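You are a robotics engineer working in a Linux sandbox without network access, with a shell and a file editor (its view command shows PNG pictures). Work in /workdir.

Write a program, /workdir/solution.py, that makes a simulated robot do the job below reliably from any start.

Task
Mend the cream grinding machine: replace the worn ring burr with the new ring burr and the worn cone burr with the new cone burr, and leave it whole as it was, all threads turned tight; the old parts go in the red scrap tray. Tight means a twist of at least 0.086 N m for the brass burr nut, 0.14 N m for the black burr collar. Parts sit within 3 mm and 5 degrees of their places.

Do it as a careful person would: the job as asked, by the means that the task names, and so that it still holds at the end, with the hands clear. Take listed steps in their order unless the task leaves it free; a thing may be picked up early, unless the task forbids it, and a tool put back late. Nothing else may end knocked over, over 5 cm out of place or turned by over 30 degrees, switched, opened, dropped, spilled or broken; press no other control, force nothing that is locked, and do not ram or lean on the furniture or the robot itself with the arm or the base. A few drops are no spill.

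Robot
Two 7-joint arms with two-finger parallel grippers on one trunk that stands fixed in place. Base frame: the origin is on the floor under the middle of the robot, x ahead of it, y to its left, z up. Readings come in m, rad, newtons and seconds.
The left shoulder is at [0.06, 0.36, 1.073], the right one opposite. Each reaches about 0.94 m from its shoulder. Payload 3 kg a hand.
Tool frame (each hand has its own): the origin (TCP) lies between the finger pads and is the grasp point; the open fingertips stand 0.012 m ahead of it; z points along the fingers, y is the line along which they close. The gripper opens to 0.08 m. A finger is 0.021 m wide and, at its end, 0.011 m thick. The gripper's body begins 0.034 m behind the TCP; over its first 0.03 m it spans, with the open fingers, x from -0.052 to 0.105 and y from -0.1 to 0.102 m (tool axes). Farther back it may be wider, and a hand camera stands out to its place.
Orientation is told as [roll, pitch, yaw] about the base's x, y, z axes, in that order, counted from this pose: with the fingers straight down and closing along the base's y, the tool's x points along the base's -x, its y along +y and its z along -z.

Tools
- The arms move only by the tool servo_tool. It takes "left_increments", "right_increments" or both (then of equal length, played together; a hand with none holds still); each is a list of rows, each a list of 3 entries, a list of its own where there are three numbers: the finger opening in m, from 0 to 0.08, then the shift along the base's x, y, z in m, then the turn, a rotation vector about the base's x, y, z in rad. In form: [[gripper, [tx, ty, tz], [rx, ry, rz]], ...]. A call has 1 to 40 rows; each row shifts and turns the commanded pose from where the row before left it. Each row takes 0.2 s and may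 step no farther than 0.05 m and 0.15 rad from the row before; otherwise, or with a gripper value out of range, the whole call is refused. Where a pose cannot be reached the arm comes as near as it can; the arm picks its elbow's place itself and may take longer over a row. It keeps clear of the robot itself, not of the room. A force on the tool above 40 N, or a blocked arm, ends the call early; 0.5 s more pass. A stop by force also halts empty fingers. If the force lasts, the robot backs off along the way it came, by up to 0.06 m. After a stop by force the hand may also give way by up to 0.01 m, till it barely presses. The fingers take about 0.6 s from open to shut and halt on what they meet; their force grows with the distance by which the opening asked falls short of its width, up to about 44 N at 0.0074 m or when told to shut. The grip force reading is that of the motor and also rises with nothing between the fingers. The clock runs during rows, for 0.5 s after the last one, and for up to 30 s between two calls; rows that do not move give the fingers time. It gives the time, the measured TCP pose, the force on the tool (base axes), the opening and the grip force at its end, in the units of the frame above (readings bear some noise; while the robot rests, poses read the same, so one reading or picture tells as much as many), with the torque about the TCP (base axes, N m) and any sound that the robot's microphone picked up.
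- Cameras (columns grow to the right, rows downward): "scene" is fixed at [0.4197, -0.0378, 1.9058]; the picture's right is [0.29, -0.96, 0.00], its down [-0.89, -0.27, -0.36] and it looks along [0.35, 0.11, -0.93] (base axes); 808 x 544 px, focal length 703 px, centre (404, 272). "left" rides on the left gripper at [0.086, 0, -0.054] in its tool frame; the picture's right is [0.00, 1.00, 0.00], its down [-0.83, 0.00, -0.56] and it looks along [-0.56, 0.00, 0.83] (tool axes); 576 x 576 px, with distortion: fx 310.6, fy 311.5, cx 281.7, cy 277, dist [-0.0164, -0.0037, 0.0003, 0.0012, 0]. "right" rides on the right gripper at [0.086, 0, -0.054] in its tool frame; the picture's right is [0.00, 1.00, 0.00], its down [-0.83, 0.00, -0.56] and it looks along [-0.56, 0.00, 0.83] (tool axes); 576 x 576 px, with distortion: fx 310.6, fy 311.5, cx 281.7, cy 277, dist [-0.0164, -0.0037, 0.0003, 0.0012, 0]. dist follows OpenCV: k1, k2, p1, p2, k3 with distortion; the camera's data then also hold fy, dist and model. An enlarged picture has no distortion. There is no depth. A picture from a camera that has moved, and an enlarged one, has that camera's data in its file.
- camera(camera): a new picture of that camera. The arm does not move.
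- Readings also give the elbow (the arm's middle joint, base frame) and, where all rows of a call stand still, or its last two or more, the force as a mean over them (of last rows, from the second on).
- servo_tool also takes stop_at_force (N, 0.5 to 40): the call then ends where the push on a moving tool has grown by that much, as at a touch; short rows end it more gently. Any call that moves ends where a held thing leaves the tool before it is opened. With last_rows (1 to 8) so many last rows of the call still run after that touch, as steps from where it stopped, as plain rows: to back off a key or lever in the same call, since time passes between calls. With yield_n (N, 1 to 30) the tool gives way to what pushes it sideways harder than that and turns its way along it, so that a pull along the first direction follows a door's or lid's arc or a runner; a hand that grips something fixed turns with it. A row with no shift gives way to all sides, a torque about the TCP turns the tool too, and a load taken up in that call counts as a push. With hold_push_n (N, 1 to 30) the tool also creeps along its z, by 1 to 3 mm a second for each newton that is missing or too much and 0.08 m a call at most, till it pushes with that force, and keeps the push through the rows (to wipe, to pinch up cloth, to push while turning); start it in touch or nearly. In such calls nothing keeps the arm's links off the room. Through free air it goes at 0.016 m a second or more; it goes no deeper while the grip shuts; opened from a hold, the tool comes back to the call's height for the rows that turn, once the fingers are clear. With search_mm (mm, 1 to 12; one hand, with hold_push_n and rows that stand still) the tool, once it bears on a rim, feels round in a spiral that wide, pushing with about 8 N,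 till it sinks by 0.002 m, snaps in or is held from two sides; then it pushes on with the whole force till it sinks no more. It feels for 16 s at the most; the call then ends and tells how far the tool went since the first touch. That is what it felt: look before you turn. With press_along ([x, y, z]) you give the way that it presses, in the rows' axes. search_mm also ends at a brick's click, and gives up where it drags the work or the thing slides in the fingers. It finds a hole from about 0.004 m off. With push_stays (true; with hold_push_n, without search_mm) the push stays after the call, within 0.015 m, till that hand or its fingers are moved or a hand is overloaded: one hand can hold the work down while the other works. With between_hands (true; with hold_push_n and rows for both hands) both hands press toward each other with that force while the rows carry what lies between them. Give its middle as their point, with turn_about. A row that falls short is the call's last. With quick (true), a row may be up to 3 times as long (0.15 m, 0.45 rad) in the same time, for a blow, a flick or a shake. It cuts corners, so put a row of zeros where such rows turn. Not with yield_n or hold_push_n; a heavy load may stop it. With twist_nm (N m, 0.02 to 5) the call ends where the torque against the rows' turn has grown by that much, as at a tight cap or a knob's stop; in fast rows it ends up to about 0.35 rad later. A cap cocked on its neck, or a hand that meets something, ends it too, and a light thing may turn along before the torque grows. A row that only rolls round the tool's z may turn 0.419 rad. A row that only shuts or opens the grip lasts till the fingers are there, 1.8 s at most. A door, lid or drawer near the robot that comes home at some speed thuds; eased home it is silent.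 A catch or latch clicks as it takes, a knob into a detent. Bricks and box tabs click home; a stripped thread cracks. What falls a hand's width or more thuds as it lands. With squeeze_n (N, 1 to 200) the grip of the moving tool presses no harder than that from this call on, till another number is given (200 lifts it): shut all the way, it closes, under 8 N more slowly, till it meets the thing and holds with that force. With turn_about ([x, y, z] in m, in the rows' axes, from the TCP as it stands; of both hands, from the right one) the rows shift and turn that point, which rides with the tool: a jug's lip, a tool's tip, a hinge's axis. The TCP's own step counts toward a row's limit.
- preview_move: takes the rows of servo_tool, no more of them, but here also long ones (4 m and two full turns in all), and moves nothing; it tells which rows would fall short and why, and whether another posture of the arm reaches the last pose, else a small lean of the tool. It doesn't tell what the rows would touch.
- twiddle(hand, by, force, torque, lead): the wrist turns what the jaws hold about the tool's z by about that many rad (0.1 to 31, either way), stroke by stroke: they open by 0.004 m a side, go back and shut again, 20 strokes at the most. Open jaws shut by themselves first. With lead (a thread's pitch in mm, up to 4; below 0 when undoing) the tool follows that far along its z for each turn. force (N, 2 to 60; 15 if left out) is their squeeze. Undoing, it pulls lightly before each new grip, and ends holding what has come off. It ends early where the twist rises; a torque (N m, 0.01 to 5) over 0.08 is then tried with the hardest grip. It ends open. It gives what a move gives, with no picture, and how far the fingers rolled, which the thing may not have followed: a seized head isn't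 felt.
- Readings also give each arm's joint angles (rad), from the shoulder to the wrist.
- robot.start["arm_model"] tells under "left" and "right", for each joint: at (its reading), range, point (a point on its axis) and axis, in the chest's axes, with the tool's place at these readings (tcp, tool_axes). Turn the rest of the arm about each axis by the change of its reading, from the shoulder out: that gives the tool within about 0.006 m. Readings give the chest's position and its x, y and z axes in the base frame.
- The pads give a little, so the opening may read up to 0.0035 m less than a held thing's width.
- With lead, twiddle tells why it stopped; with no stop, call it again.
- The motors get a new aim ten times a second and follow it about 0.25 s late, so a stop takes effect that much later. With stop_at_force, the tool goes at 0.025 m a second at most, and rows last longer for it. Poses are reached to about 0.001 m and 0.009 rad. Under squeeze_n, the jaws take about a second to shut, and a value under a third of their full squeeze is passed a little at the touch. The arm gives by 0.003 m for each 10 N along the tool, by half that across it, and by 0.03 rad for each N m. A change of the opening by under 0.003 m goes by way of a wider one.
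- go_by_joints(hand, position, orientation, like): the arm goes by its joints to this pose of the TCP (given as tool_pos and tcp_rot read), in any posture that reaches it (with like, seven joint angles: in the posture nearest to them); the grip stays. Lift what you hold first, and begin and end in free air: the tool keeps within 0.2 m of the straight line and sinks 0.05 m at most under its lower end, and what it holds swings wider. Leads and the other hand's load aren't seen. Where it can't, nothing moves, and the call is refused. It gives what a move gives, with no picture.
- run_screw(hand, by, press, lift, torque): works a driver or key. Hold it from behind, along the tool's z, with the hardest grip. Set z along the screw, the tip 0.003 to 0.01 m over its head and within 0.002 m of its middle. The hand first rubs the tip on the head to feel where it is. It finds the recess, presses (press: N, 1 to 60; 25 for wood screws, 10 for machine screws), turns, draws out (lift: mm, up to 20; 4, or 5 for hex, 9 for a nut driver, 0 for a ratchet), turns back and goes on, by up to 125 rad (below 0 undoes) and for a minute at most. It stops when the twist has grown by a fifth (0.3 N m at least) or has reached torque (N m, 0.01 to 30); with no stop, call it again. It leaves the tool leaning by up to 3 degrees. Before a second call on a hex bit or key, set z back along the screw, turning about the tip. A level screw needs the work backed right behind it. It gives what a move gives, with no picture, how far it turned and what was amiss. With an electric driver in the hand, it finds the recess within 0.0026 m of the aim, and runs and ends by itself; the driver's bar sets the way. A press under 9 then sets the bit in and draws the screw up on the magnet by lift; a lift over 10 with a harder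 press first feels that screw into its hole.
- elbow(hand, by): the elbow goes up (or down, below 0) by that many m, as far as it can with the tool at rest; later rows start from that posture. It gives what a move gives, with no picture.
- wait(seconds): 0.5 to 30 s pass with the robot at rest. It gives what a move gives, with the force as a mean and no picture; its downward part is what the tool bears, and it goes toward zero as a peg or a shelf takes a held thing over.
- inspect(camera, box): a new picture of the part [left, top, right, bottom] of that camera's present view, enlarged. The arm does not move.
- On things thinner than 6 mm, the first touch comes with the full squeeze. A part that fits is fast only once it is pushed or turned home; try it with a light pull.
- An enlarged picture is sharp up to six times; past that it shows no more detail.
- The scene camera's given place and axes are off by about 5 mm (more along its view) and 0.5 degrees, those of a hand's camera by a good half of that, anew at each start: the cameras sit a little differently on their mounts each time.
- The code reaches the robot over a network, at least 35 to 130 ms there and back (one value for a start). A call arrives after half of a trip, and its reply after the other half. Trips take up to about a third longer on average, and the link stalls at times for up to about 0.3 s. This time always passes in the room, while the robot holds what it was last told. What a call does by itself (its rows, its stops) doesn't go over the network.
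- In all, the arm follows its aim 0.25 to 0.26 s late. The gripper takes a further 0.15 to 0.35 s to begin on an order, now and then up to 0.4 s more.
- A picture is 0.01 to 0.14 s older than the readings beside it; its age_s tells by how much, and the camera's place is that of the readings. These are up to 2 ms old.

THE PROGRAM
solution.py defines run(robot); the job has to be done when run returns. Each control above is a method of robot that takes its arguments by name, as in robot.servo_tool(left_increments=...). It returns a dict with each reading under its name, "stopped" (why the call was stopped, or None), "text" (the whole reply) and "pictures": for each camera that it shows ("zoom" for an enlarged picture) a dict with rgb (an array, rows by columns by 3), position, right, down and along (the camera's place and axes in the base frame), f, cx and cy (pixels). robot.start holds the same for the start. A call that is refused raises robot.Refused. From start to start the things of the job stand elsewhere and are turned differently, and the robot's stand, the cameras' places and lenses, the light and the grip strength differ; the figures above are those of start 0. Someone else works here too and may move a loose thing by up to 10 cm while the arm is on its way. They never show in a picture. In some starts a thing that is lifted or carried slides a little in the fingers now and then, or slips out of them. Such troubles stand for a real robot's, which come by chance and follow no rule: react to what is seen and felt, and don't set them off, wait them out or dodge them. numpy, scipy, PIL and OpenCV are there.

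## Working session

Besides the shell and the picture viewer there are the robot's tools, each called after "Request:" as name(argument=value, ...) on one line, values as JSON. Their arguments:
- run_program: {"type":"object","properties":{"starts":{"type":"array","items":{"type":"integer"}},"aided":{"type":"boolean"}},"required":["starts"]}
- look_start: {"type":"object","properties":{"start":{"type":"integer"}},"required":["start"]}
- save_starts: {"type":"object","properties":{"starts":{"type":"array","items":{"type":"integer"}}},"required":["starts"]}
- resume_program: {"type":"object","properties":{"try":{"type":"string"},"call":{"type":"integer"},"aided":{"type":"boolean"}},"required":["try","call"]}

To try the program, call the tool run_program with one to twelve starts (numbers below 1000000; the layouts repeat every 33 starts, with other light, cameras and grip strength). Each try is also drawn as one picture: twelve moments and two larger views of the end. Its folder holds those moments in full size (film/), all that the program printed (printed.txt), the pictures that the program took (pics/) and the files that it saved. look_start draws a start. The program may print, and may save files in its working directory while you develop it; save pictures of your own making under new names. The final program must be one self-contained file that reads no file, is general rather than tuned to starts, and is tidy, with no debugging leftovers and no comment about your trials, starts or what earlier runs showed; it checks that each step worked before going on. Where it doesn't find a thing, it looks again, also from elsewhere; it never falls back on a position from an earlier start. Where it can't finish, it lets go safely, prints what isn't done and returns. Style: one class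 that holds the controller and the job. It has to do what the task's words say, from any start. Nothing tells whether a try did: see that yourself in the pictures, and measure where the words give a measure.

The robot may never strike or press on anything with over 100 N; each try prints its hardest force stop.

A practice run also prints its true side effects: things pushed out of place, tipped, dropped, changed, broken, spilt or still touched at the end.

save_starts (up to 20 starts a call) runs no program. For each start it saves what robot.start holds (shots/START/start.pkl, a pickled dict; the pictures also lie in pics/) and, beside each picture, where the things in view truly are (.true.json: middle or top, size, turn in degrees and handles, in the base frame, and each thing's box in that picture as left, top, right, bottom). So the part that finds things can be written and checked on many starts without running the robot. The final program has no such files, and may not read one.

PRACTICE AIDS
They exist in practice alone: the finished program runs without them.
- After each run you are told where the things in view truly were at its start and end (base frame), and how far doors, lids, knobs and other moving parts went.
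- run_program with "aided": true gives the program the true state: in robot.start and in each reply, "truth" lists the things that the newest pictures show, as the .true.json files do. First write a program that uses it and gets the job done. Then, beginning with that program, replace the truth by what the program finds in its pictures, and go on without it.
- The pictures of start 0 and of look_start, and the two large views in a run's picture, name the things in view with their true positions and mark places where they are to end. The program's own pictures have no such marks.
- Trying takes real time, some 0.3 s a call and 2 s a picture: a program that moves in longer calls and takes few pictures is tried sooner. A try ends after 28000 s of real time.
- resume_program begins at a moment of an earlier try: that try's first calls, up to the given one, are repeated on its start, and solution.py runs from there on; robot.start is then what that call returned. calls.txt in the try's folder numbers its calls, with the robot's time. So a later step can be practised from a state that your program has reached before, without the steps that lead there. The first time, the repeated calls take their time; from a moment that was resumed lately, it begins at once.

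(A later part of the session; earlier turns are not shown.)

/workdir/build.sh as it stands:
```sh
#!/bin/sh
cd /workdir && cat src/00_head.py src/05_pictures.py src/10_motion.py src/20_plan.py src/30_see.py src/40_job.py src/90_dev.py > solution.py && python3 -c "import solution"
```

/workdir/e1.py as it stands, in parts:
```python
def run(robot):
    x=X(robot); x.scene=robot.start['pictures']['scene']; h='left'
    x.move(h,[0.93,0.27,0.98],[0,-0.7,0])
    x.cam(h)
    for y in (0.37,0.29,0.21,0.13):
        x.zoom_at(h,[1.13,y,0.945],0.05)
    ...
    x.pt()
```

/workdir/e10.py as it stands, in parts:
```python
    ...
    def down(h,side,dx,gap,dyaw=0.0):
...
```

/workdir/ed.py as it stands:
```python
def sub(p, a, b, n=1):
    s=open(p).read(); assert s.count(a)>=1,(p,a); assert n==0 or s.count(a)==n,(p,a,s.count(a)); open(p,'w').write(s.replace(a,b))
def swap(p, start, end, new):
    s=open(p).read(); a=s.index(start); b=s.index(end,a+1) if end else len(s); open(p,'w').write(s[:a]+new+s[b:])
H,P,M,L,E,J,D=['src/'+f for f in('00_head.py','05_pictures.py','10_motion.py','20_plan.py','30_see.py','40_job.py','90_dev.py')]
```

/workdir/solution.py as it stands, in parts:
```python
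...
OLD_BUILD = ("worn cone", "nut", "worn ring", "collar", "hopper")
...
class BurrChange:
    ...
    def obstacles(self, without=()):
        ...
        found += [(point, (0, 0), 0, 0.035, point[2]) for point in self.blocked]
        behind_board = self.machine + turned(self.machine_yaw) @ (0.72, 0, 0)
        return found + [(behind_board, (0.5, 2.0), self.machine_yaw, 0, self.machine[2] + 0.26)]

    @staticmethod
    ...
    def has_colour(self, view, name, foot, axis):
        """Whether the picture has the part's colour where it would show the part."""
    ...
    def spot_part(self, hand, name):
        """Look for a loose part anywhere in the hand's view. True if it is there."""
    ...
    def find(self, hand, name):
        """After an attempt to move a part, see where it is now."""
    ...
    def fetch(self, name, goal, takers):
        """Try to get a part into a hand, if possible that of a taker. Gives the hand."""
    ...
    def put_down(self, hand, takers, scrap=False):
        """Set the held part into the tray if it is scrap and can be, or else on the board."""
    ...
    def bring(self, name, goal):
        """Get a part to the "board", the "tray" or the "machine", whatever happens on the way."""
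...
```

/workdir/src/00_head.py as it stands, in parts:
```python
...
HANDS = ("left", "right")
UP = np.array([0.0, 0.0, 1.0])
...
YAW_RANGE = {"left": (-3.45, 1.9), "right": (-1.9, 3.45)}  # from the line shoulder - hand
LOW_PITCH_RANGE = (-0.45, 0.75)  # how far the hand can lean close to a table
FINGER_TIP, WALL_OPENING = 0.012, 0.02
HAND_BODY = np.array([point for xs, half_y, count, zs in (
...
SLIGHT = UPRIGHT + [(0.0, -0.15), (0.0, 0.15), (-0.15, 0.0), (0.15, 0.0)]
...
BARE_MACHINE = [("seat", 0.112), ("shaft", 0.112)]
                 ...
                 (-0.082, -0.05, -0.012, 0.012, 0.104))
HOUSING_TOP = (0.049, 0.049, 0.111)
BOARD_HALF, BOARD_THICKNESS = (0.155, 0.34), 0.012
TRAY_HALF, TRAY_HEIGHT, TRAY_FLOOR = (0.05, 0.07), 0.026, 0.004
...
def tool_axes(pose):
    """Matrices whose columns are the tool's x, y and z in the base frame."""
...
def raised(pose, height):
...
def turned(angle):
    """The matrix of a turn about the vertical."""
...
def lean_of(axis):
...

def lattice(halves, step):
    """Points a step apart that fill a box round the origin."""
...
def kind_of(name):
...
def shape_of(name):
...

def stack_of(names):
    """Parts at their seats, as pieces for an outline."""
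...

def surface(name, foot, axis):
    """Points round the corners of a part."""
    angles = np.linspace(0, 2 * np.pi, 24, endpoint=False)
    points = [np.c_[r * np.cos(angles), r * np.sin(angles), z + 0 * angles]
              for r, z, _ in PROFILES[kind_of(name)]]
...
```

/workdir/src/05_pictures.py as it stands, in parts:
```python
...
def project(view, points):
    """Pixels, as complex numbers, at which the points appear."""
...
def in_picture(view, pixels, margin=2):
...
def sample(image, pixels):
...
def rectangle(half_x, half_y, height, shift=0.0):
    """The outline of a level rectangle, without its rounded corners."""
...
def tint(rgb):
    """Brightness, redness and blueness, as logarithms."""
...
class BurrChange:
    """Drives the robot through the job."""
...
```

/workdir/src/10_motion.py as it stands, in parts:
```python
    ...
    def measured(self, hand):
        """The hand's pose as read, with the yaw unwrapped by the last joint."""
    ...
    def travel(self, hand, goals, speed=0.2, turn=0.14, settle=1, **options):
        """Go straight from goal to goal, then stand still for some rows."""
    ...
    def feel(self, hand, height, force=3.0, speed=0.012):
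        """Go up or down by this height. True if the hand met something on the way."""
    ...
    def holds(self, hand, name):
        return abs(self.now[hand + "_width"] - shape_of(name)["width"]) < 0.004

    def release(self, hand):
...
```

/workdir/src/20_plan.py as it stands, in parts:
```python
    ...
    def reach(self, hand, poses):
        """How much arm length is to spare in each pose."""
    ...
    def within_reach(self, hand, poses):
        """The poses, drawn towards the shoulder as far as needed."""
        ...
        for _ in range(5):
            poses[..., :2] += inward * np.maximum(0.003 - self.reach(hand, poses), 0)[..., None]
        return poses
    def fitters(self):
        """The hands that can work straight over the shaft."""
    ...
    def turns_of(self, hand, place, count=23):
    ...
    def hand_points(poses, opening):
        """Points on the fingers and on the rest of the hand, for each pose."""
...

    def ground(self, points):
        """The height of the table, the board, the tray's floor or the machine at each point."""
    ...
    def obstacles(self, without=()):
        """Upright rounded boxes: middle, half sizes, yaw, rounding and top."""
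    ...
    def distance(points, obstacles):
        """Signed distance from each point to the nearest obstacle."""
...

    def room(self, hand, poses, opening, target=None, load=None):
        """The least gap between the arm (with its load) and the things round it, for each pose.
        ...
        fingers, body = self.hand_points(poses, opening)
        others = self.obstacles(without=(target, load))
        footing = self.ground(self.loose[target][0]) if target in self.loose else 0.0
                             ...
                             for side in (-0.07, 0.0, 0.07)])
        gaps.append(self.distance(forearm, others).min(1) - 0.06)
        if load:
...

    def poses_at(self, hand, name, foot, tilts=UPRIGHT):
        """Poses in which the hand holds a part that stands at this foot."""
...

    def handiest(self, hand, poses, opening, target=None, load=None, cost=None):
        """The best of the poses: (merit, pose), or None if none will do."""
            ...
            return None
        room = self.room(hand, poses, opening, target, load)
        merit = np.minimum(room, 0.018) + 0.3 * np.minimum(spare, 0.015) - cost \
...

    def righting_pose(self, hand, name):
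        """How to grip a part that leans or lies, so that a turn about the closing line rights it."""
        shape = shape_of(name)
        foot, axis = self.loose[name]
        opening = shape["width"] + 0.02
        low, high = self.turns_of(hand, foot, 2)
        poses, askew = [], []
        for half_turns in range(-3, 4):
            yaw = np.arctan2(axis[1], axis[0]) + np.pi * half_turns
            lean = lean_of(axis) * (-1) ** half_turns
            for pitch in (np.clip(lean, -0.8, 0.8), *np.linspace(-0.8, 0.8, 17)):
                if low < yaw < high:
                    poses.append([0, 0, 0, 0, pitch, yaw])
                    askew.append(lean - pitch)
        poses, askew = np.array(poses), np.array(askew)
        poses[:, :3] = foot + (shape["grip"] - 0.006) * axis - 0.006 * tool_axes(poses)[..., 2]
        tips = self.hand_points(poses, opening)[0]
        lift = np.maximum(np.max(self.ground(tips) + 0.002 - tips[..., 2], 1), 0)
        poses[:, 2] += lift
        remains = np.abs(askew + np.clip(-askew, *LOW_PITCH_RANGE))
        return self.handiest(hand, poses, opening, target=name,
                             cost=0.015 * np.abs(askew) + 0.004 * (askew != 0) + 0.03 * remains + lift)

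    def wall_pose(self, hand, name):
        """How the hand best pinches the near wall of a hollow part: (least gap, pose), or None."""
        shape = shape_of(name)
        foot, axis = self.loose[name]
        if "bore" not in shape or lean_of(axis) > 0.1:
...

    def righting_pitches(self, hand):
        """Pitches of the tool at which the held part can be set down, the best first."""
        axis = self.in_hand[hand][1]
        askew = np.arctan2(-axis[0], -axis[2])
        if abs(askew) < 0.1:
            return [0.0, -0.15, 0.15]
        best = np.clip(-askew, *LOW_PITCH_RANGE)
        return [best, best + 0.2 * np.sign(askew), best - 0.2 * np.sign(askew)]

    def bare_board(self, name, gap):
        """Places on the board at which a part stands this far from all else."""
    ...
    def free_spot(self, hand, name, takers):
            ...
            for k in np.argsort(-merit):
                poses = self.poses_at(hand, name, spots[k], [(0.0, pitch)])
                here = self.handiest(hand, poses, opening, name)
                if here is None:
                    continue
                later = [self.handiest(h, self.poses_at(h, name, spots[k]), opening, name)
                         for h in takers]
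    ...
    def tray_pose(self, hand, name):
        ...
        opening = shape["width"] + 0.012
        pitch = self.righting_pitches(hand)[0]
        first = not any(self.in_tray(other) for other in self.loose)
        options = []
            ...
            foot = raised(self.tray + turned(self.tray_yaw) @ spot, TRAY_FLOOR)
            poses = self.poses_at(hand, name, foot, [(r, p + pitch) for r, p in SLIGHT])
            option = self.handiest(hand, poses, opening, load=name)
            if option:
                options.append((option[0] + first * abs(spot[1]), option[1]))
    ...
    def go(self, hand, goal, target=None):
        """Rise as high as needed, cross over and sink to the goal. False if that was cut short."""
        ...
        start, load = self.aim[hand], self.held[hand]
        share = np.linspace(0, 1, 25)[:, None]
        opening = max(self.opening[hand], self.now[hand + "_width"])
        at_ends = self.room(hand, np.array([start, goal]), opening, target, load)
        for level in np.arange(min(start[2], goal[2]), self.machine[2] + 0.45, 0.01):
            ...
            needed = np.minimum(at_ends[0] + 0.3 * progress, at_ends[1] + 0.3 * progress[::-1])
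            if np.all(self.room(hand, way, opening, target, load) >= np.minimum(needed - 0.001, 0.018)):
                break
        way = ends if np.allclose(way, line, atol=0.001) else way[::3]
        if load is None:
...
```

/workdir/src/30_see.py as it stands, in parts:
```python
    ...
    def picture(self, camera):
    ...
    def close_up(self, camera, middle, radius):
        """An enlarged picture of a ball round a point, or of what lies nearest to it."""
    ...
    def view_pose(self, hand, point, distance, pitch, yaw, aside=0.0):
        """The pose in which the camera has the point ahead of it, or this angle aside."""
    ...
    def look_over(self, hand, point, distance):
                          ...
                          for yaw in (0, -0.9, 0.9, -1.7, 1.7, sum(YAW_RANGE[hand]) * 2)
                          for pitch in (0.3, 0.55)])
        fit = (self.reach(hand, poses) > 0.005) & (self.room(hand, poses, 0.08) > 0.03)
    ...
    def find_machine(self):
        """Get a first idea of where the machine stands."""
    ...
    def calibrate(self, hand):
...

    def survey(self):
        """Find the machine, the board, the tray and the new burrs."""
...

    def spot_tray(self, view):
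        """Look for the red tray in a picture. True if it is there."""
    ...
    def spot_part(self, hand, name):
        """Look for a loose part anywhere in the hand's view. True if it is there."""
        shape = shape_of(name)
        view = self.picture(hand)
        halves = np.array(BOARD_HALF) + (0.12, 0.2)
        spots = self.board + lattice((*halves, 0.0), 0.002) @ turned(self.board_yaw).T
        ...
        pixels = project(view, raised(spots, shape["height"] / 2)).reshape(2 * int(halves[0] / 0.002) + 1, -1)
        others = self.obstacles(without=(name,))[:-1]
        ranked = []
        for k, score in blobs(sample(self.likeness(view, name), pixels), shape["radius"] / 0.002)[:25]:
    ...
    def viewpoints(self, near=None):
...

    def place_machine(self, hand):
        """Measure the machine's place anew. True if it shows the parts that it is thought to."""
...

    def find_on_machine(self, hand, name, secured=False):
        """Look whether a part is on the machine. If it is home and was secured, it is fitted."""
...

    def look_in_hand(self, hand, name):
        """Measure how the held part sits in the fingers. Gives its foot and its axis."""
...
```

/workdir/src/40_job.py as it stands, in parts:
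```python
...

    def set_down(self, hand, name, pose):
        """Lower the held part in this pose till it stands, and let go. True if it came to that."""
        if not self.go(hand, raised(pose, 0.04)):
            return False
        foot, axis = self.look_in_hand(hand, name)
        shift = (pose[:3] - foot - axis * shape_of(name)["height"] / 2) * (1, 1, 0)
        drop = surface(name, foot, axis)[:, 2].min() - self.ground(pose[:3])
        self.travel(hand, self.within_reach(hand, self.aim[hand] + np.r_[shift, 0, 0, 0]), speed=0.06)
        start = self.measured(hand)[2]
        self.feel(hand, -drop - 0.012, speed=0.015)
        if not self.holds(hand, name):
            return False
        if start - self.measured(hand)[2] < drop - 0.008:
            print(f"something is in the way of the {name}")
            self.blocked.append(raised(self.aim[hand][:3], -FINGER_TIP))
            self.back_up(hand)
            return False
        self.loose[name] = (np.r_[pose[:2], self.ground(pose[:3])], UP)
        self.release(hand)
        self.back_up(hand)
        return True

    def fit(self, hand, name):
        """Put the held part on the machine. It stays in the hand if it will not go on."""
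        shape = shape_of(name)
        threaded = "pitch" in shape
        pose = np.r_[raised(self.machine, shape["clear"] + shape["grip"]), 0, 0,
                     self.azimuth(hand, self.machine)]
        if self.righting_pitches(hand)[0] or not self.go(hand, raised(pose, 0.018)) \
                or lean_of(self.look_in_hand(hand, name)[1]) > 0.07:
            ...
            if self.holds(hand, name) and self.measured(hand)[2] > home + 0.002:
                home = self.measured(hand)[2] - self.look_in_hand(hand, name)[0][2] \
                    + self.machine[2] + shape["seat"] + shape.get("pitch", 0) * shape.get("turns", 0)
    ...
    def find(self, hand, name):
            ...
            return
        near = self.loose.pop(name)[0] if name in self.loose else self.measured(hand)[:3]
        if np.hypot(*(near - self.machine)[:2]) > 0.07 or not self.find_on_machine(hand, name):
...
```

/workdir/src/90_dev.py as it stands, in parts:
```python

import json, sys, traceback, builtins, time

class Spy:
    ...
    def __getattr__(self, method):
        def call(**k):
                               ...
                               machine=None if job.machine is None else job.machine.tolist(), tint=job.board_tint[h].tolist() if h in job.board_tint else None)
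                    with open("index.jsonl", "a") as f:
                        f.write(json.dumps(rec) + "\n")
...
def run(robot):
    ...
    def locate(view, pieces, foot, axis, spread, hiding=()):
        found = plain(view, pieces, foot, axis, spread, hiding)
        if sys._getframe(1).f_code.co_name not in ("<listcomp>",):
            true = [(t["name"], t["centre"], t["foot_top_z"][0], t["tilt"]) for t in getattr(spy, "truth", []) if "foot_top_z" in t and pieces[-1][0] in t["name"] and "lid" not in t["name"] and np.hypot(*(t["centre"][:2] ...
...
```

```bash
cd /workdir && python3 - <<'E'
from ed import *
sub(H,"LOW_PITCH_RANGE = (-0.45, 0.75)","LOW_PITCH_RANGE = (-0.45, 0.9)")
sub(H,"FINGER_TIP, WALL_OPENING = 0.012, 0.02","FINGER_TIP, PALM, WALL_OPENING = 0.012, 0.034, 0.02")
sub(H,"angles = np.linspace(0, 2 * np.pi, 24, endpoint=False)\n    points","angles = np.linspace(0, 2 * np.pi, 16, endpoint=False)\n    points")
sub(H,'''def lattice(''','''def askew(axis):
    """The pitch by which an axis, given in the tool frame, leans when the tool points down."""
    return np.arctan2(-axis[..., 0], -axis[..., 2])


def lattice(''')
sub(M,'''        return abs(self.now[hand + "_width"] - shape_of(name)["width"]) < 0.004
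''','''        shape = shape_of(name)
        return shape["width"] - 0.004 < self.now[hand + "_width"] < 2 * shape["radius"] + 0.003
''')
sub(L,'''    def ground(self, points):''','''    def load_points(self, hand, poses):
        """Points on the held part, for each pose."""
        points = surface(self.held[hand], *self.in_hand[hand])
        return poses[:, None, :3] + points @ np.swapaxes(tool_axes(poses), 1, 2)

    def lowest(self, hand, poses):
        """The height of the lowest point of the held part and the fingers, for each pose."""
        fingers = self.hand_points(poses, shape_of(self.held[hand])["width"])[0]
        return np.hstack([self.load_points(hand, poses), fingers])[..., 2].min(1)

    def ground(self, points):''')
sub(L,"def room(self, hand, poses, opening, target=None, load=None):","def room(self, hand, poses, opening, target=None, laden=False):")
sub(L,"others = self.obstacles(without=(target, load))","others = self.obstacles(without=(target,))")
swap(L,'''        gaps.append(self.distance(forearm, others).min(1) - 0.06)''','''    def poses_at(''','''        gaps.append(np.minimum(self.distance(forearm, others), forearm[..., 2] - self.machine[2]).min(1) - 0.06)
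        if laden:
            gaps.append(self.distance(self.load_points(hand, poses), others).min(1))
        return np.min(gaps, 0)

''')
sub(L,'''    def handiest(self, hand, poses, opening, target=None, load=None, cost=None):''','''    def placing_poses(self, hand, spot, tilts):
        """Poses in which the held part is down on this spot."""
        poses = np.array([[0, 0, 0, *tilt, yaw] for tilt in tilts for yaw in self.turns_of(hand, spot)])
        poses[:, :3] = spot - np.c_[self.load_points(hand, poses)[..., :2].mean(1), self.lowest(hand, poses)]
        return poses

    def handiest(self, hand, poses, opening, target=None, laden=False, cost=None):''')
sub(L,"room = self.room(hand, poses, opening, target, load)","room = self.room(hand, poses, opening, target, laden)")
swap(L,'''    def righting_pose(''','''    def wall_pose(''','''    def righting_pose(self, hand, name):
        """How to grip a part that is not upright, so that a turn about the closing line rights it."""
        shape = shape_of(name)
        foot, axis = self.loose[name]
        opening = shape["width"] + 0.02
        yaws = self.turns_of(hand, foot)
        if lean_of(axis) < 3.0:
            across = np.arctan2(axis[1], axis[0]) + np.pi * np.arange(-3, 4)
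            yaws = across[(yaws[0] < across) & (across < yaws[-1])]
        pitches = np.r_[np.clip((lean_of(axis), -lean_of(axis)), -0.8, 0.8), np.linspace(-0.8, 0.8, 17)]
        shifts = np.array([0.0, -0.2, 0.2]) * shape["height"]
        shifts, pitches, yaws = np.array(list(itertools.product(shifts, pitches, yaws))).T
        poses = np.c_[foot + np.outer(shape["grip"] - 0.006 + shifts, axis), 0 * yaws, pitches, yaws]
        along = tool_axes(poses)[..., 2]
        behind = np.sum((poses[:, None, :3] - surface(name, foot, axis)) * along[:, None], -1).max(1)
        back = np.maximum(behind - PALM - 0.002, 0)
        poses[:, :3] -= (back + 0.006)[:, None] * along
        tips = self.hand_points(poses, opening)[0]
        lift = np.maximum(np.max(self.ground(tips) + 0.002 - tips[..., 2], 1), 0)
        poses[:, 2] += lift
        lean = askew(axis @ tool_axes(poses))
        remains = np.abs(lean + np.clip(-lean, *LOW_PITCH_RANGE))
        cost = 0.012 * np.abs(lean) + 0.004 * (np.abs(lean) > 0.01) + 0.03 * remains \\
            + lift + 2 * back + 0.5 * np.abs(shifts)
        return self.handiest(hand, poses, opening, name, cost=cost)

''')
swap(L,'''    def righting_pitches(''','''    def bare_board(''','''    def righting_pitches(self, hand):
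        """Pitches of the tool at which the held part can be set down, the best first."""
        lean = askew(self.in_hand[hand][1])
        if abs(lean) < 0.1:
            return [0.0, -0.15, 0.15]
        return np.clip(-lean, *LOW_PITCH_RANGE) + np.sign(lean) * np.array([0.0, 0.15, 0.3, 0.5])

''')
sub(L,'''                poses = self.poses_at(hand, name, spots[k], [(0.0, pitch)])
                here = self.handiest(hand, poses, opening, name)
''','''                poses = self.placing_poses(hand, spots[k], [(0.0, pitch)])
                here = self.handiest(hand, poses, opening, cost=np.zeros(len(poses)))
''')
sub(L,'''later = [self.handiest(h, self.poses_at(h, name, spots[k]), opening, name)''','''later = [self.handiest(h, self.poses_at(h, name, spots[k]), opening)''')
sub(L,'''        pitch = self.righting_pitches(hand)[0]
''','')
sub(L,'''            poses = self.poses_at(hand, name, foot, [(r, p + pitch) for r, p in SLIGHT])
            option = self.handiest(hand, poses, opening, load=name)
''','''            option = self.handiest(hand, self.placing_poses(hand, foot, SLIGHT), opening, laden=True)
''')
sub(L,'''self.room(hand, np.array([start, goal]), opening, target, load)''','''self.room(hand, np.array([start, goal]), opening, target, bool(load))''')
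sub(L,'''            if np.all(self.room(hand, way, opening, target, load) >= np.minimum(needed - 0.001, 0.018)):
''','''            needed = np.minimum(needed - 0.001, margin)
            if np.all(self.room(hand, way, opening, target, bool(load)) >= needed):
''')
sub(L,'''        share = np.linspace(0, 1, 25)[:, None]
''','''        share = np.linspace(0, 1, 25)[:, None]
        margin = headroom(load) if load else 0.018
''')
sub(L,"else way[::3]","else way[::2]")
sub(L,"np.maximum(0.003 - self.reach(hand, poses), 0)","np.maximum(0.004 - self.reach(hand, poses), 0)")
sub(H,'''def stack_of(''','''def headroom(name):
    """How high to carry a part over things, as it may slide down in the fingers."""
    return 0.012 + 0.28 * shape_of(name)["height"]


def stack_of(''')

# seeing
sub(E,"for pitch in (0.3, 0.55)])","for pitch in (0.3, 0.0, 0.55)])")
swap(E,'''    def survey(self):''','''    def spot_tray(''','''    def look_round(self, yaws):
        """See from both sides which of these ways the machine faces. Gives the pictures."""
        views = []
        for hand, side in (("right", -1), ("left", 1)):
            pose = self.view_pose(hand, self.machine + [0.02, 0.17 * side, 0], 0.4, 0.3, 0.0)
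            self.go(hand, self.within_reach(hand, pose))
            views.append(self.picture(hand))
        body = np.vstack([rectangle(0.049, 0.049, 0.111), rectangle(0.07, 0.0525, 0.012, -0.018)])
        _, yaw, seen = fit_flat(views, body, self.machine, (0, 0), yaws)
        if seen > 0.35:
            self.machine_yaw = yaw
        return views

    def survey(self):
        """Find the machine, the board, the tray and the new burrs."""
        self.find_machine()
        feet = []
        for hand in HANDS:
            feet.append(self.calibrate(hand))
            self.machine = np.mean(feet, 0)
        if not self.fitters():
            raise RuntimeError("the machine is out of reach")
        views = self.look_round(np.radians(range(-180, 180, 4)))
        self.board, self.board_yaw, seen = fit_flat(
            views, rectangle(*BOARD_HALF, 0.0), self.machine, (0.08, 0.12),
            self.machine_yaw + np.linspace(-0.1, 0.1, 9))
        if seen < 0.5:
            raise RuntimeError("the board cannot be made out")
        for view in views:
            pixels = project(view, self.board + lattice((0.12, 0.3, 0.0), 0.01) @ turned(self.board_yaw).T)
            colours = sample(view["rgb"], pixels[in_picture(view, pixels)])[0]
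            self.board_tint[view["camera"]] = np.median(tint(colours), 0)
        if not any(self.spot_tray(view) for view in views):
            self.take_stock()
        for name in ("new ring", "new cone"):
            self.search(name)

    def take_stock(self):
        """See anew where the machine, the tray and the loose parts are."""
        self.place_machine(self.fitters()[-1], thorough=True)
        if not any(self.spot_tray(self.picture(hand)) for hand in self.viewpoints(self.tray)):
            raise RuntimeError("the scrap tray is nowhere to be seen")
        for name, (foot, _) in list(self.loose.items()):
            self.search(name, foot)

''')
sub(H,"HOUSING_TOP = (0.049, 0.049, 0.111)\n","")
swap(E,'''    def place_machine(''','''    def find_on_machine(''','''    def place_machine(self, hand, thorough=False):
        """Measure the machine's place anew, and which way it faces if it has moved."""
        pieces = stack_of(self.fitted[3:]) or BARE_MACHINE + stack_of(self.fitted)
        before = self.machine
        for doubt, aside in ((0.0015, 0.0), (0.005, 0.8), (0.035, -0.8), (0.0015, 0.4)):
            view = self.look_at_machine(hand, (self.fitted or ["cone"])[-1], doubt, aside)
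            foot, _, seen = locate(view, pieces, self.machine, UP, (doubt, 0.0003, 0.0001))
            if seen > 0.6:
                self.machine = np.r_[foot[:2], self.machine[2]]
                if doubt < 0.01:
                    break
        else:
            print("the machine is hard to make out")
        if thorough or np.linalg.norm(self.machine - before) > 0.002:
            self.look_round(self.machine_yaw + np.radians(range(-48, 49, 4)))

''')
sub(E,'''        others = self.obstacles(without=(name,))[:-1]
''','''        others = self.obstacles(without=(name,))
''')
swap(E,'''    def look_in_hand(''',None,'''    def look_in_hand(self, hand):
        """Measure how the held part sits in the fingers. Gives its foot and its axis."""
        shape, piece = shape_of(self.held[hand]), [(kind_of(self.held[hand]), 0.0)]
        pose = self.measured(hand)
        axes = tool_axes(pose)
        foot, axis = pose[:3] + axes @ self.in_hand[hand][0], axes @ self.in_hand[hand][1]
        middle = foot + axis * shape["height"] / 2
        size = np.hypot(shape["radius"], shape["height"] / 2)
        view = self.close_up(hand, raised(middle, -0.1 * shape["height"]), 1.2 * size + 0.008)
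        found = locate(view, piece, foot, axis, (0.002, 0.003, 0.05))
        for slid in np.array([0.0, 0.15, 0.3, 0.45]) * shape["height"]:
            if found[2] < 0.78:
                other = locate(view, piece, raised(foot, -slid), axis, (0.003, 0.003, 0.13))
                found = max(found, other, key=lambda each: each[2])
        if found[2] > 0.55:
            foot, axis, _ = found
            self.in_hand[hand] = ((foot - pose[:3]) @ axes, axis @ axes)
        return foot, axis
''')
swap(J,'''    def set_down(''','''    def fit(''','''    def set_down(self, hand, name, pose):
        """Lower the held part in this pose till it stands, and let go. True if it came to that."""
        spot = self.load_points(hand, pose[None])[0].mean(0)
        spot[2] = self.ground(spot)

        def height():
            return self.lowest(hand, self.measured(hand)[None])[0] - spot[2]

        if not self.go(hand, raised(pose, 0.04)):
            return False
        self.look_in_hand(hand)
        shift = spot - self.load_points(hand, self.measured(hand)[None])[0].mean(0)
        self.travel(hand, self.within_reach(hand, self.aim[hand] + np.r_[shift[:2], 0, 0, 0, 0]), 0.06)
        self.feel(hand, -height() - 0.012, speed=0.015)
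        if self.holds(hand, name) and height() > 0.005:
            self.look_in_hand(hand)
        if not self.holds(hand, name):
            return False
        if height() > 0.008:
            print(f"something is in the way of the {name}")
            self.blocked.append(raised(self.aim[hand][:3], -FINGER_TIP))
            self.back_up(hand)
            return False
        self.loose[name] = resting(name, spot, tool_axes(self.aim[hand]) @ self.in_hand[hand][1])
        self.release(hand)
        self.back_up(hand)
        return True

''')
sub(H,'''def surface(''','''def resting(name, spot, axis):
    """The foot and axis with which a part comes to rest when it is let go over a spot like this."""
    shape = shape_of(name)
    if lean_of(axis) < np.arctan2(shape["radius"], shape["height"] / 2):
        return spot, UP
    if lean_of(-axis) < np.arctan2(shape["radius"], shape["height"] / 2):
        return raised(spot, shape["height"]), -UP
    axis = axis * (1, 1, 0) / np.hypot(*axis[:2])
    return raised(spot, shape["radius"]) - axis * shape["height"] / 2, axis


def surface(''')
sub(J,'''        if self.righting_pitches(hand)[0] or not self.go(hand, raised(pose, 0.018)) \\
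                or lean_of(self.look_in_hand(hand, name)[1]) > 0.07:
''','''        if abs(askew(self.in_hand[hand][1])) > 0.1 \\
                or not self.go(hand, self.within_reach(hand, raised(pose, headroom(name)))) \\
                or lean_of(self.look_in_hand(hand)[1]) > 0.07:
''')
sub(J,"self.look_in_hand(hand, name)[0][2]","self.look_in_hand(hand)[0][2]")
sub(J,'''            near = self.loose''','''            near = self.loose''') if False else None
# dev state dump
sub(D,'''                    with open("index.jsonl"''','''                    state = {a: b for a, b in job.__dict__.items() if a not in ("robot", "now", "lens") and not callable(b)}
                    state["lens"] = {c: dict(v, rgb=v["rgb"].shape, edges={}) for c, v in job.lens.items()}
                    rec["state"] = base64.b64encode(pickle.dumps(state)).decode()
                    with open("index.jsonl"''')
sub(D,"import json, sys,","import base64, pickle, json, sys,")
sub(D,'''def run(robot):
    global print, locate, fit_flat
    spy = Spy(robot)
    job = BurrChange(spy)
''','''STATE = None


def run(robot):
    global print, locate, fit_flat
    spy = Spy(robot)
    if STATE is None:
        job = BurrChange(spy)
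    else:
        job = object.__new__(BurrChange)
        job.__dict__.update(pickle.loads(base64.b64decode(STATE)), robot=spy, now=dict(robot.start))
        for v in job.lens.values():
            v["rgb"] = np.zeros(v["rgb"], np.uint8)
''')
sub(D,'''        if sys._getframe(1).f_code.co_name not in ("<listcomp>",):''','''        if sys._getframe(1).f_code.co_name != "<listcomp>" and not (sys._getframe(1).f_code.co_name == "locate_any_way_up" and spread[1] == 0.003):''')
E
grep -n "def look_at" -A24 src/30_see.py | head -30; sh build.sh && python3 plantest.py 2 15 1 12 2>&1 | cut -c1-330
```

```text
182:    def look_at(self, hand, name, foot, axis, doubt):
183-        """Look closely for a loose part near this place. True if it is there."""
184-        shape, piece = shape_of(name), [(kind_of(name), 0.0)]
185-        middle = foot + axis * shape["height"] / 2
186-        view = self.close_up(hand, middle, np.hypot(shape["radius"], shape["height"] / 2) + 3 * doubt)
187-        found = locate(view, piece, foot, axis, (doubt, 0.002, 0.05))
188-        expected = np.linalg.norm(found[0] - foot) < 0.003 and name in self.loose
189-        if found[2] < 0.8 and self.has_colour(view, name, foot, axis):
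190-            other = locate_any_way_up(view, kind_of(name), middle, doubt)
191-            if other[2] > max(found[2] + 0.08, 0.65) and self.has_colour(view, name, *other[:2]):
192-                found = other
193-        foot, axis, seen = found
194-        if seen < (0.45 if expected else 0.65) or not self.has_colour(view, name, foot, axis):
195-            return False
196-        if kind_of(name) == "ring" and axis[2] < 0:
197-            foot, axis = foot + axis * shape["height"], -axis
198-        if lean_of(axis) < 0.1 and abs(foot[2] - self.ground(foot)) < 0.005:
199-            foot[2] = self.ground(foot)
200-            foot, axis = locate(view, piece, foot, UP, (0.002, 0.0005, 0.001))[0], UP
201-        self.loose[name] = (foot, axis)
202-        return True
203-
204-    def spot_part(self, hand, name):
205-        """Look for a loose part anywhere in the hand's view. True if it is there."""
206-        shape = shape_of(name)
--
246:    def look_at_machine(self, hand, name, doubt=0.0015, aside=0.0):
247-        """A close picture of the machine's top, from over a part that is or may be on it."""
248-        shape = shape_of(name)
249-        top = shape["seat"] + shape["height"]
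2 [0.763 0.06 ] ['left'] 14.8s [('stage', [-0.08, -0.16, -1.4]), ('worn ring', [-0.001, -0.038, 0.0, -0.15, 1.191]), ('stage', [-0.08, -0.14, -1.39]), ('worn cone', [-0.011, 0.027, 0.0, -0.15, 0.053])] 
      [('new cone', {'l': (0.022, [0.0, 0.0]), 'r': (0.004, [0.0, -0.4])}), ('new ring', {'l': (0.002, [0.0, -0.4])})]
15 [0.713 0.01 ] ['left', 'right'] 34.8s [('worn ring', [0.0, -0.036, 0.0, 0.0, -1.538]), ('worn cone', [0.0, 0.027, 0.0, 0.0, 1.462])] 
      [('new cone', {'r': (-0.007, [0.0, -0.5])}), ('new ring', {'l': (0.022, [0.0, 0.0]), 'r': (0.022, [0.0, 0.0])})]
1 [0.713 0.01 ] ['left', 'right'] 24.6s [('worn ring', [0.0, -0.036, 0.0, 0.0, -1.538]), ('worn cone', [0.0, 0.027, 0.0, 0.0, 1.462])] 
      [('new cone', {'l': (0.021, [-0.0, 0.7]), 'r': (0.021, [0.0, 0.7])}), ('new ring', {'l': (0.022, [0.0, 0.0])})]
12 [0.713 0.06 ] ['left', 'right'] 22.1s [('worn ring', [0.0, 0.036, 0.0, 0.0, 1.536]), ('worn cone', [0.0, -0.027, 0.0, 0.0, 1.457])] 
      [('new cone', {'l': (0.022, [0.0, 0.0]), 'r': (0.002, [0.0, 0.5])}), ('new ring', {'l': (0.021, [-0.0, 0.5]), 'r': (0.021, [0.0, 0.5])})]
```

```bash
cd /workdir && python3 - <<'E'
from ed import *
sub(L,'''        behind_board = self.machine + turned(self.machine_yaw) @ (0.72, 0, 0)
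        return found + [(behind_board, (0.5, 2.0), self.machine_yaw, 0, self.machine[2] + 0.26)]
''','''        middle = self.machine if self.board is None else self.board
        behind_board = middle + turned(self.board_yaw) @ (0.7, 0, 0)
        return found + [(behind_board, (0.5, 2.0), self.board_yaw, 0, self.machine[2] + 0.26)]
''')
swap(E,'''        foot, axis, seen = found
        if seen < (0.45''','''    def spot_part(''','''        if kind_of(name) == "ring" and found[1] @ axis < 0:
            found = (found[0] + found[1] * shape["height"], -found[1], found[2])
        foot, axis, seen = found
        if seen < (0.45 if expected else 0.65) or not self.has_colour(view, name, foot, axis):
            return False
        level = resting(name, np.r_[foot[:2], self.ground(foot)], axis)
        if abs(axis[2]) > 0.995 and abs(foot[2] - level[0][2]) < 0.005:
            foot, axis = locate(view, piece, *level, (0.002, 0.0005, 0.001))[0], level[1]
        self.loose[name] = (foot, axis)
        return True

''')
E
cat > x22.py <<'E'


def mend(self):
    cone = [t for t in self.robot.start["truth"] if t["name"] == "new cone burr"][0]["centre"]
    plans = {(0.606, 0.157): "new ring", (0.672, 0.129): "hopper", (0.596, 0.075): "nut", (0.629, 0.177): "new cone",
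             (0.631, 0.047): "collar", (0.75, 0.104): "nut", (0.7, 0.257): "hopper"}
    name = plans[min(plans, key=lambda p: np.hypot(p[0] - cone[0], p[1] - cone[1]))]
    self.survey()
    for other in reversed(OLD_BUILD):
        if name.startswith("new") and other != "hopper":
            break
        self.bring(other, "tray" if other.startswith("worn") else "board")
        if other == name:
            break
    h = shape_of(name)["height"]
    pick_pose, pitches = self.pick_pose, self.righting_pitches

    def wrong_pose(hand, n):
        if n != name:
            return pick_pose(hand, n)
        foot, axis = self.loose[n]
        self.loose[n] = (foot + axis * h, -axis)
        try:
            return self.righting_pose(hand, n)
        finally:
            self.loose[n] = (foot, axis)

    def wrong_pitches(hand):
        foot, axis = self.in_hand[hand]
        self.in_hand[hand] = (foot, -axis)
        try:
            return pitches(hand)
        finally:
            self.in_hand[hand] = (foot, axis)

    for sign in (-1, 1):
        self.pick_pose, self.righting_pitches = (wrong_pose, wrong_pitches) if sign < 0 else (pick_pose, pitches)
        for _ in range(5):
            hand = self.fetch(name, "board", list(HANDS))
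            if self.held[hand]:
                self.put_down(hand, list(HANDS))
            self.blocked = []
            self.find(hand, name)
            print("STATE", name, self.loose[name])
            keep = dict(self.loose)
            foot, axis = keep[name]
            for k, other in zip(range(3), self.viewpoints(np.r_[foot[:2], self.ground(foot)])):
                self.picture(other)
                self.close_up(other, foot + axis * h / 2, np.hypot(shape_of(name)["radius"], h / 2) + 0.018)
            if self.loose[name][1][2] * sign > 0.95:
                break
BurrChange.mend = mend
E
sh build.sh; cat x22.py >> solution.py
```

```text
(no output)
```

Request:
run_program(starts=[8,9,11,14,13,3,7], aided=true)

```text
start 8: the program ran to its end; ended at 397 s after 241 calls; force stops 0; side effects: none; picture: runs/022_start8/film.png
truly, at the start (base frame, m): new cone burr middle [0.606, 0.157, 0.764], turned -78.0 degrees; new ring burr middle [0.662, 0.211, 0.764], turned -3.0 degrees; bean hopper middle [0.713, 0.01, 0.923], turned -90.0 degrees; black burr collar middle [0.713, 0.01, 0.885], turned -90.0 degrees; walnut hopper lid middle [0.713, 0.01, 0.955], turned -90.0 degrees; scrap top [0.808, -0.235, 0.756], turned -90.0 degrees; cream grinding machine middle [0.695, 0.009, 0.826], turned -90.0 degrees; red scrap tray middle [0.808, -0.235, 0.765], turned -90.0 degrees; burr service board middle [0.733, 0.01, 0.746], turned -90.0 degrees
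truly, at the end (base frame, m): new cone burr middle [0.606, 0.157, 0.764], turned -78.0 degrees; new ring burr middle [0.723, 0.169, 0.764], turned 71.0 degrees; bean hopper middle [0.65, -0.159, 0.783], turned -84.0 degrees; brass burr nut middle [0.713, 0.01, 0.899], turned -90.0 degrees; black burr collar middle [0.713, 0.01, 0.885], turned -90.0 degrees; walnut hopper lid middle [0.65, -0.159, 0.815], turned -84.0 degrees; worn ring burr middle [0.713, 0.01, 0.876], turned -90.0 degrees; worn cone burr middle [0.713, 0.01, 0.879], turned -90.0 degrees; scrap top [0.808, -0.235, 0.756], turned -90.0 degrees
STATE new ring (array([0.7197, 0.164 , 0.7755]), array([-0.7015,  0.7125, -0.0186]))
STATE new ring (array([0.741 , 0.1601, 0.7752]), array([-0.6921,  0.7215, -0.0213]))
STATE new ring (array([0.7306, 0.1535, 0.7754]), array([-0.6908,  0.7228, -0.0199]))
STATE new ring (array([0.7291, 0.1566, 0.7752]), array([-0.6918,  0.7219, -0.0196]))
STATE new ring (array([0.7278, 0.1557, 0.7755]), array([-0.6882,  0.7253, -0.0195]))
STATE new ring (array([0.7238, 0.1693, 0.7522]), array([0., 0., 1.]))
not done: the worn ring to the tray, the worn cone to the tray, the new cone to the machine, the new ring to the machine, the hopper to the machine

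start 9: the program ran to its end; ended at 538 s after 270 calls; force stops 0; side effects: none; picture: runs/022_start9/film.png
truly, at the start (base frame, m): new cone burr middle [0.672, 0.129, 0.764], turned 152.0 degrees; new ring burr middle [0.737, 0.156, 0.764], turned 111.0 degrees; bean hopper middle [0.763, -0.04, 0.923], turned -90.0 degrees; black burr collar middle [0.763, -0.04, 0.885], turned -90.0 degrees; walnut hopper lid middle [0.763, -0.04, 0.955], turned -90.0 degrees; scrap top [0.858, -0.285, 0.756], turned -90.0 degrees
truly, at the end (base frame, m): new cone burr middle [0.672, 0.129, 0.764], turned 152.0 degrees; new ring burr middle [0.737, 0.156, 0.764], turned 111.0 degrees; bean hopper middle [0.757, -0.214, 0.781], turned 180.0 degrees; brass burr nut middle [0.763, -0.04, 0.899], turned -90.0 degrees; black burr collar middle [0.763, -0.04, 0.885], turned -90.0 degrees; walnut hopper lid middle [0.665, -0.258, 0.759], turned 162.0 degrees; worn ring burr middle [0.763, -0.04, 0.876], turned -90.0 degrees; worn cone burr middle [0.763, -0.04, 0.879], turned -90.0 degrees; scrap top [0.858, -0.285, 0.756], turned -90.0 degrees
STATE hopper (array([ 0.6859, -0.172 ,  0.7836]), array([-0.063 , -0.9979, -0.0166]))
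STATE hopper (array([ 0.6875, -0.1996,  0.8176]), array([-0.097 , -0.2407, -0.9657]))
STATE hopper (array([ 0.6442, -0.2648,  0.8129]), array([ 0.3273,  0.1158, -0.9378]))
STATE hopper (array([ 0.6439, -0.2675,  0.8143]), array([ 0.3344,  0.1554, -0.9295]))
STATE hopper (array([ 0.6415, -0.2703,  0.8137]), array([ 0.3657,  0.196 , -0.9098]))
STATE hopper (array([ 0.6586, -0.2618,  0.787 ]), array([ 0.1376,  0.0701, -0.988 ]))
STATE hopper (array([ 0.64  , -0.2699,  0.8102]), array([ 0.3883,  0.1966, -0.9003]))
not done: the worn ring to the tray, the worn cone to the tray, the new cone to the machine, the new ring to the machine, the hopper to the machine

start 11: the program ran to its end; ended at 744 s after 393 calls; force stops 0; side effects: none; picture: runs/022_start11/film.png
truly, at the start (base frame, m): new cone burr middle [0.596, 0.075, 0.764], turned 108.0 degrees; new ring burr middle [0.688, 0.149, 0.764], turned 8.0 degrees; bean hopper middle [0.713, -0.09, 0.923], turned -90.0 degrees; black burr collar middle [0.713, -0.09, 0.885], turned -90.0 degrees; walnut hopper lid middle [0.713, -0.09, 0.955], turned -90.0 degrees; scrap top [0.808, -0.335, 0.756], turned -90.0 degrees
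truly, at the end (base frame, m): new cone burr middle [0.596, 0.075, 0.764], turned 108.0 degrees; new ring burr middle [0.688, 0.149, 0.764], turned 8.0 degrees; bean hopper middle [0.636, -0.256, 0.783], turned -86.0 degrees; brass burr nut middle [0.805, 0.155, 0.76], turned 48.0 degrees; black burr collar middle [0.734, 0.056, 0.771], turned 172.0 degrees; walnut hopper lid middle [0.636, -0.256, 0.815], turned -86.0 degrees; worn ring burr middle [0.809, -0.299, 0.768], turned 157.0 degrees; worn cone burr middle [0.713, -0.09, 0.879], turned -90.0 degrees; scrap top [0.808, -0.335, 0.756], turned -90.0 degrees; bench coffee mill middle [0.15, 0.627, 1.004], turned -180.0 degrees
STATE nut (array([0.8093, 0.1513, 0.7613]), array([-0.8338,  0.5518,  0.0145]))
STATE nut (array([0.8116, 0.1381, 0.7614]), array([-0.4844,  0.8747,  0.0176]))
STATE nut (array([0.8109, 0.1386, 0.7617]), array([-0.4914,  0.8708,  0.014 ]))
STATE nut (array([0.8146, 0.1381, 0.762 ]), array([-0.5139,  0.8577,  0.0156]))
STATE nut (array([0.8091, 0.1381, 0.7615]), array([-0.4884,  0.8724,  0.0172]))
STATE nut (array([0.8054, 0.1552, 0.7522]), array([0., 0., 1.]))
not done: the worn cone to the tray, the new cone to the machine, the nut to the machine, the new ring to the machine, the collar to the machine, the hopper to the machine

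start 14: the program ran to its end; ended at 462 s after 247 calls; force stops 0; side effects: none; picture: runs/022_start14/film.png
truly, at the start (base frame, m): new cone burr middle [0.629, 0.177, 0.764], turned -151.0 degrees; new ring burr middle [0.844, 0.131, 0.764], turned 36.0 degrees; bean hopper middle [0.713, 0.01, 0.923], turned -90.0 degrees; black burr collar middle [0.713, 0.01, 0.885], turned -90.0 degrees; walnut hopper lid middle [0.713, 0.01, 0.955], turned -90.0 degrees; scrap top [0.808, -0.235, 0.756], turned -90.0 degrees; cream grinding machine middle [0.695, 0.009, 0.826], turned -90.0 degrees
truly, at the end (base frame, m): new cone burr middle [0.679, 0.158, 0.764], turned -24.0 degrees; new ring burr middle [0.844, 0.131, 0.764], turned 36.0 degrees; bean hopper middle [0.649, -0.159, 0.783], turned -84.0 degrees; brass burr nut middle [0.713, 0.01, 0.899], turned -90.0 degrees; black burr collar middle [0.713, 0.01, 0.885], turned -90.0 degrees; walnut hopper lid middle [0.649, -0.159, 0.815], turned -84.0 degrees; worn ring burr middle [0.713, 0.01, 0.876], turned -90.0 degrees; worn cone burr middle [0.713, 0.01, 0.879], turned -90.0 degrees; scrap top [0.808, -0.235, 0.756], turned -90.0 degrees
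STATE new cone (array([0.672 , 0.1545, 0.7682]), array([-0.8807,  0.3722, -0.293 ]))
STATE new cone (array([0.6589, 0.1423, 0.7691]), array([ 0.7968,  0.5355, -0.2798]))
STATE new cone (array([0.663 , 0.1449, 0.7694]), array([ 0.7938,  0.5404, -0.2792]))
STATE new cone (array([0.6616, 0.146 , 0.7687]), array([ 0.7914,  0.5432, -0.2803]))
STATE new cone (array([0.6635, 0.1452, 0.7694]), array([ 0.7925,  0.5423, -0.2791]))
STATE new cone (array([0.679 , 0.1577, 0.7523]), array([0., 0., 1.]))
not done: the worn ring to the tray, the worn cone to the tray, the new cone to the machine, the new ring to the machine, the hopper to the machine

start 13: the program ran to its end; ended at 457 s after 238 calls; force stops 0; side effects: none; picture: runs/022_start13/film.png
truly, at the start (base frame, m): new cone burr middle [0.631, 0.047, 0.764], turned -83.0 degrees; new ring burr middle [0.752, 0.195, 0.764], turned -18.0 degrees; bean hopper middle [0.763, -0.04, 0.923], turned -90.0 degrees; black burr collar middle [0.763, -0.04, 0.885], turned -90.0 degrees; walnut hopper lid middle [0.763, -0.04, 0.955], turned -90.0 degrees; scrap top [0.858, -0.285, 0.756], turned -90.0 degrees
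truly, at the end (base frame, m): new cone burr middle [0.631, 0.047, 0.764], turned -83.0 degrees; new ring burr middle [0.752, 0.195, 0.764], turned -18.0 degrees; bean hopper middle [0.699, -0.209, 0.783], turned -85.0 degrees; brass burr nut middle [0.763, -0.04, 0.899], turned -90.0 degrees; black burr collar middle [0.681, -0.352, 0.771], turned -131.0 degrees; walnut hopper lid middle [0.699, -0.209, 0.815], turned -85.0 degrees; worn ring burr middle [0.763, -0.04, 0.876], turned -90.0 degrees; worn cone burr middle [0.763, -0.04, 0.879], turned -90.0 degrees; scrap top [0.858, -0.285, 0.756], turned -90.0 degrees
STATE collar (array([ 0.6884, -0.3386,  0.781 ]), array([-0.9497, -0.313 ,  0.    ]))
STATE collar (array([ 0.678 , -0.3542,  0.789 ]), array([-0., -0., -1.]))
STATE collar (array([ 0.6419, -0.3476,  0.7788]), array([0.9945, 0.1041, 0.006 ]))
STATE collar (array([ 0.6385, -0.3469,  0.7811]), array([ 0.9964,  0.0853, -0.0005]))
STATE collar (array([ 0.681 , -0.352 ,  0.7512]), array([0., 0., 1.]))
not done: the worn ring to the tray, the worn cone to the tray, the new cone to the machine, the new ring to the machine, the collar to the machine, the hopper to the machine

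start 3: the program ran to its end; ended at 647 s after 293 calls; force stops 0; side effects: none; picture: runs/022_start3/film.png
truly, at the start (base frame, m): new cone burr middle [0.75, 0.104, 0.764], turned 14.0 degrees; new ring burr middle [0.692, 0.204, 0.764], turned -130.0 degrees; bean hopper middle [0.763, -0.04, 0.923], turned -90.0 degrees; black burr collar middle [0.763, -0.04, 0.885], turned -90.0 degrees; walnut hopper lid middle [0.763, -0.04, 0.955], turned -90.0 degrees; scrap top [0.858, -0.285, 0.756], turned -90.0 degrees
truly, at the end (base frame, m): new cone burr middle [0.75, 0.104, 0.764], turned 14.0 degrees; new ring burr middle [0.692, 0.204, 0.764], turned -130.0 degrees; bean hopper middle [0.699, -0.207, 0.783], turned -85.0 degrees; brass burr nut middle [0.808, 0.19, 0.76], turned -73.0 degrees; black burr collar middle [0.675, -0.34, 0.771], turned -82.0 degrees; walnut hopper lid middle [0.699, -0.207, 0.815], turned -85.0 degrees; worn ring burr middle [0.858, -0.324, 0.768], turned -35.0 degrees; worn cone burr middle [0.763, -0.04, 0.879], turned -90.0 degrees; scrap top [0.858, -0.285, 0.756], turned -90.0 degrees
STATE nut (array([0.64  , 0.2704, 0.7622]), array([0.9858, 0.1653, 0.028 ]))
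STATE nut (array([0.8079, 0.1899, 0.7645]), array([ 0.0106,  0.236 , -0.9717]))
STATE nut (array([0.8103, 0.1901, 0.7518]), array([-0.1132,  0.0215,  0.9933]))
not done: the worn cone to the tray, the new cone to the machine, the nut to the machine, the new ring to the machine, the collar to the machine, the hopper to the machine

start 7: the program ran to its end; ended at 362 s after 193 calls; force stops 0; side effects: none; picture: runs/022_start7/film.png
truly, at the start (base frame, m): new cone burr middle [0.7, 0.257, 0.764], turned -103.0 degrees; new ring burr middle [0.836, 0.172, 0.764], turned -38.0 degrees; bean hopper middle [0.713, 0.01, 0.923], turned -90.0 degrees; black burr collar middle [0.713, 0.01, 0.885], turned -90.0 degrees; walnut hopper lid middle [0.713, 0.01, 0.955], turned -90.0 degrees; scrap top [0.808, -0.235, 0.756], turned -90.0 degrees
truly, at the end (base frame, m): new cone burr middle [0.7, 0.257, 0.764], turned -103.0 degrees; new ring burr middle [0.836, 0.172, 0.764], turned -38.0 degrees; bean hopper middle [0.656, -0.162, 0.783], turned 63.0 degrees; brass burr nut middle [0.713, 0.01, 0.899], turned -90.0 degrees; black burr collar middle [0.713, 0.01, 0.885], turned -90.0 degrees; walnut hopper lid middle [0.656, -0.162, 0.815], turned 63.0 degrees; worn ring burr middle [0.713, 0.01, 0.876], turned -90.0 degrees; worn cone burr middle [0.713, 0.01, 0.879], turned -90.0 degrees; scrap top [0.808, -0.235, 0.756], turned -90.0 degrees
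the hopper slipped out of the right hand
STATE hopper (array([ 0.6029, -0.1505,  0.7808]), array([ 0.9406, -0.3396, -0.0037]))
STATE hopper (array([ 0.6392, -0.1622,  0.8215]), array([-0., -0., -1.]))
STATE hopper (array([ 0.6744, -0.1712,  0.781 ]), array([-0.9401,  0.3408,  0.0008]))
STATE hopper (array([ 0.6558, -0.1615,  0.7516]), array([0., 0., 1.]))
not done: the worn ring to the tray, the worn cone to the tray, the new cone to the machine, the new ring to the machine, the hopper to the machine
```

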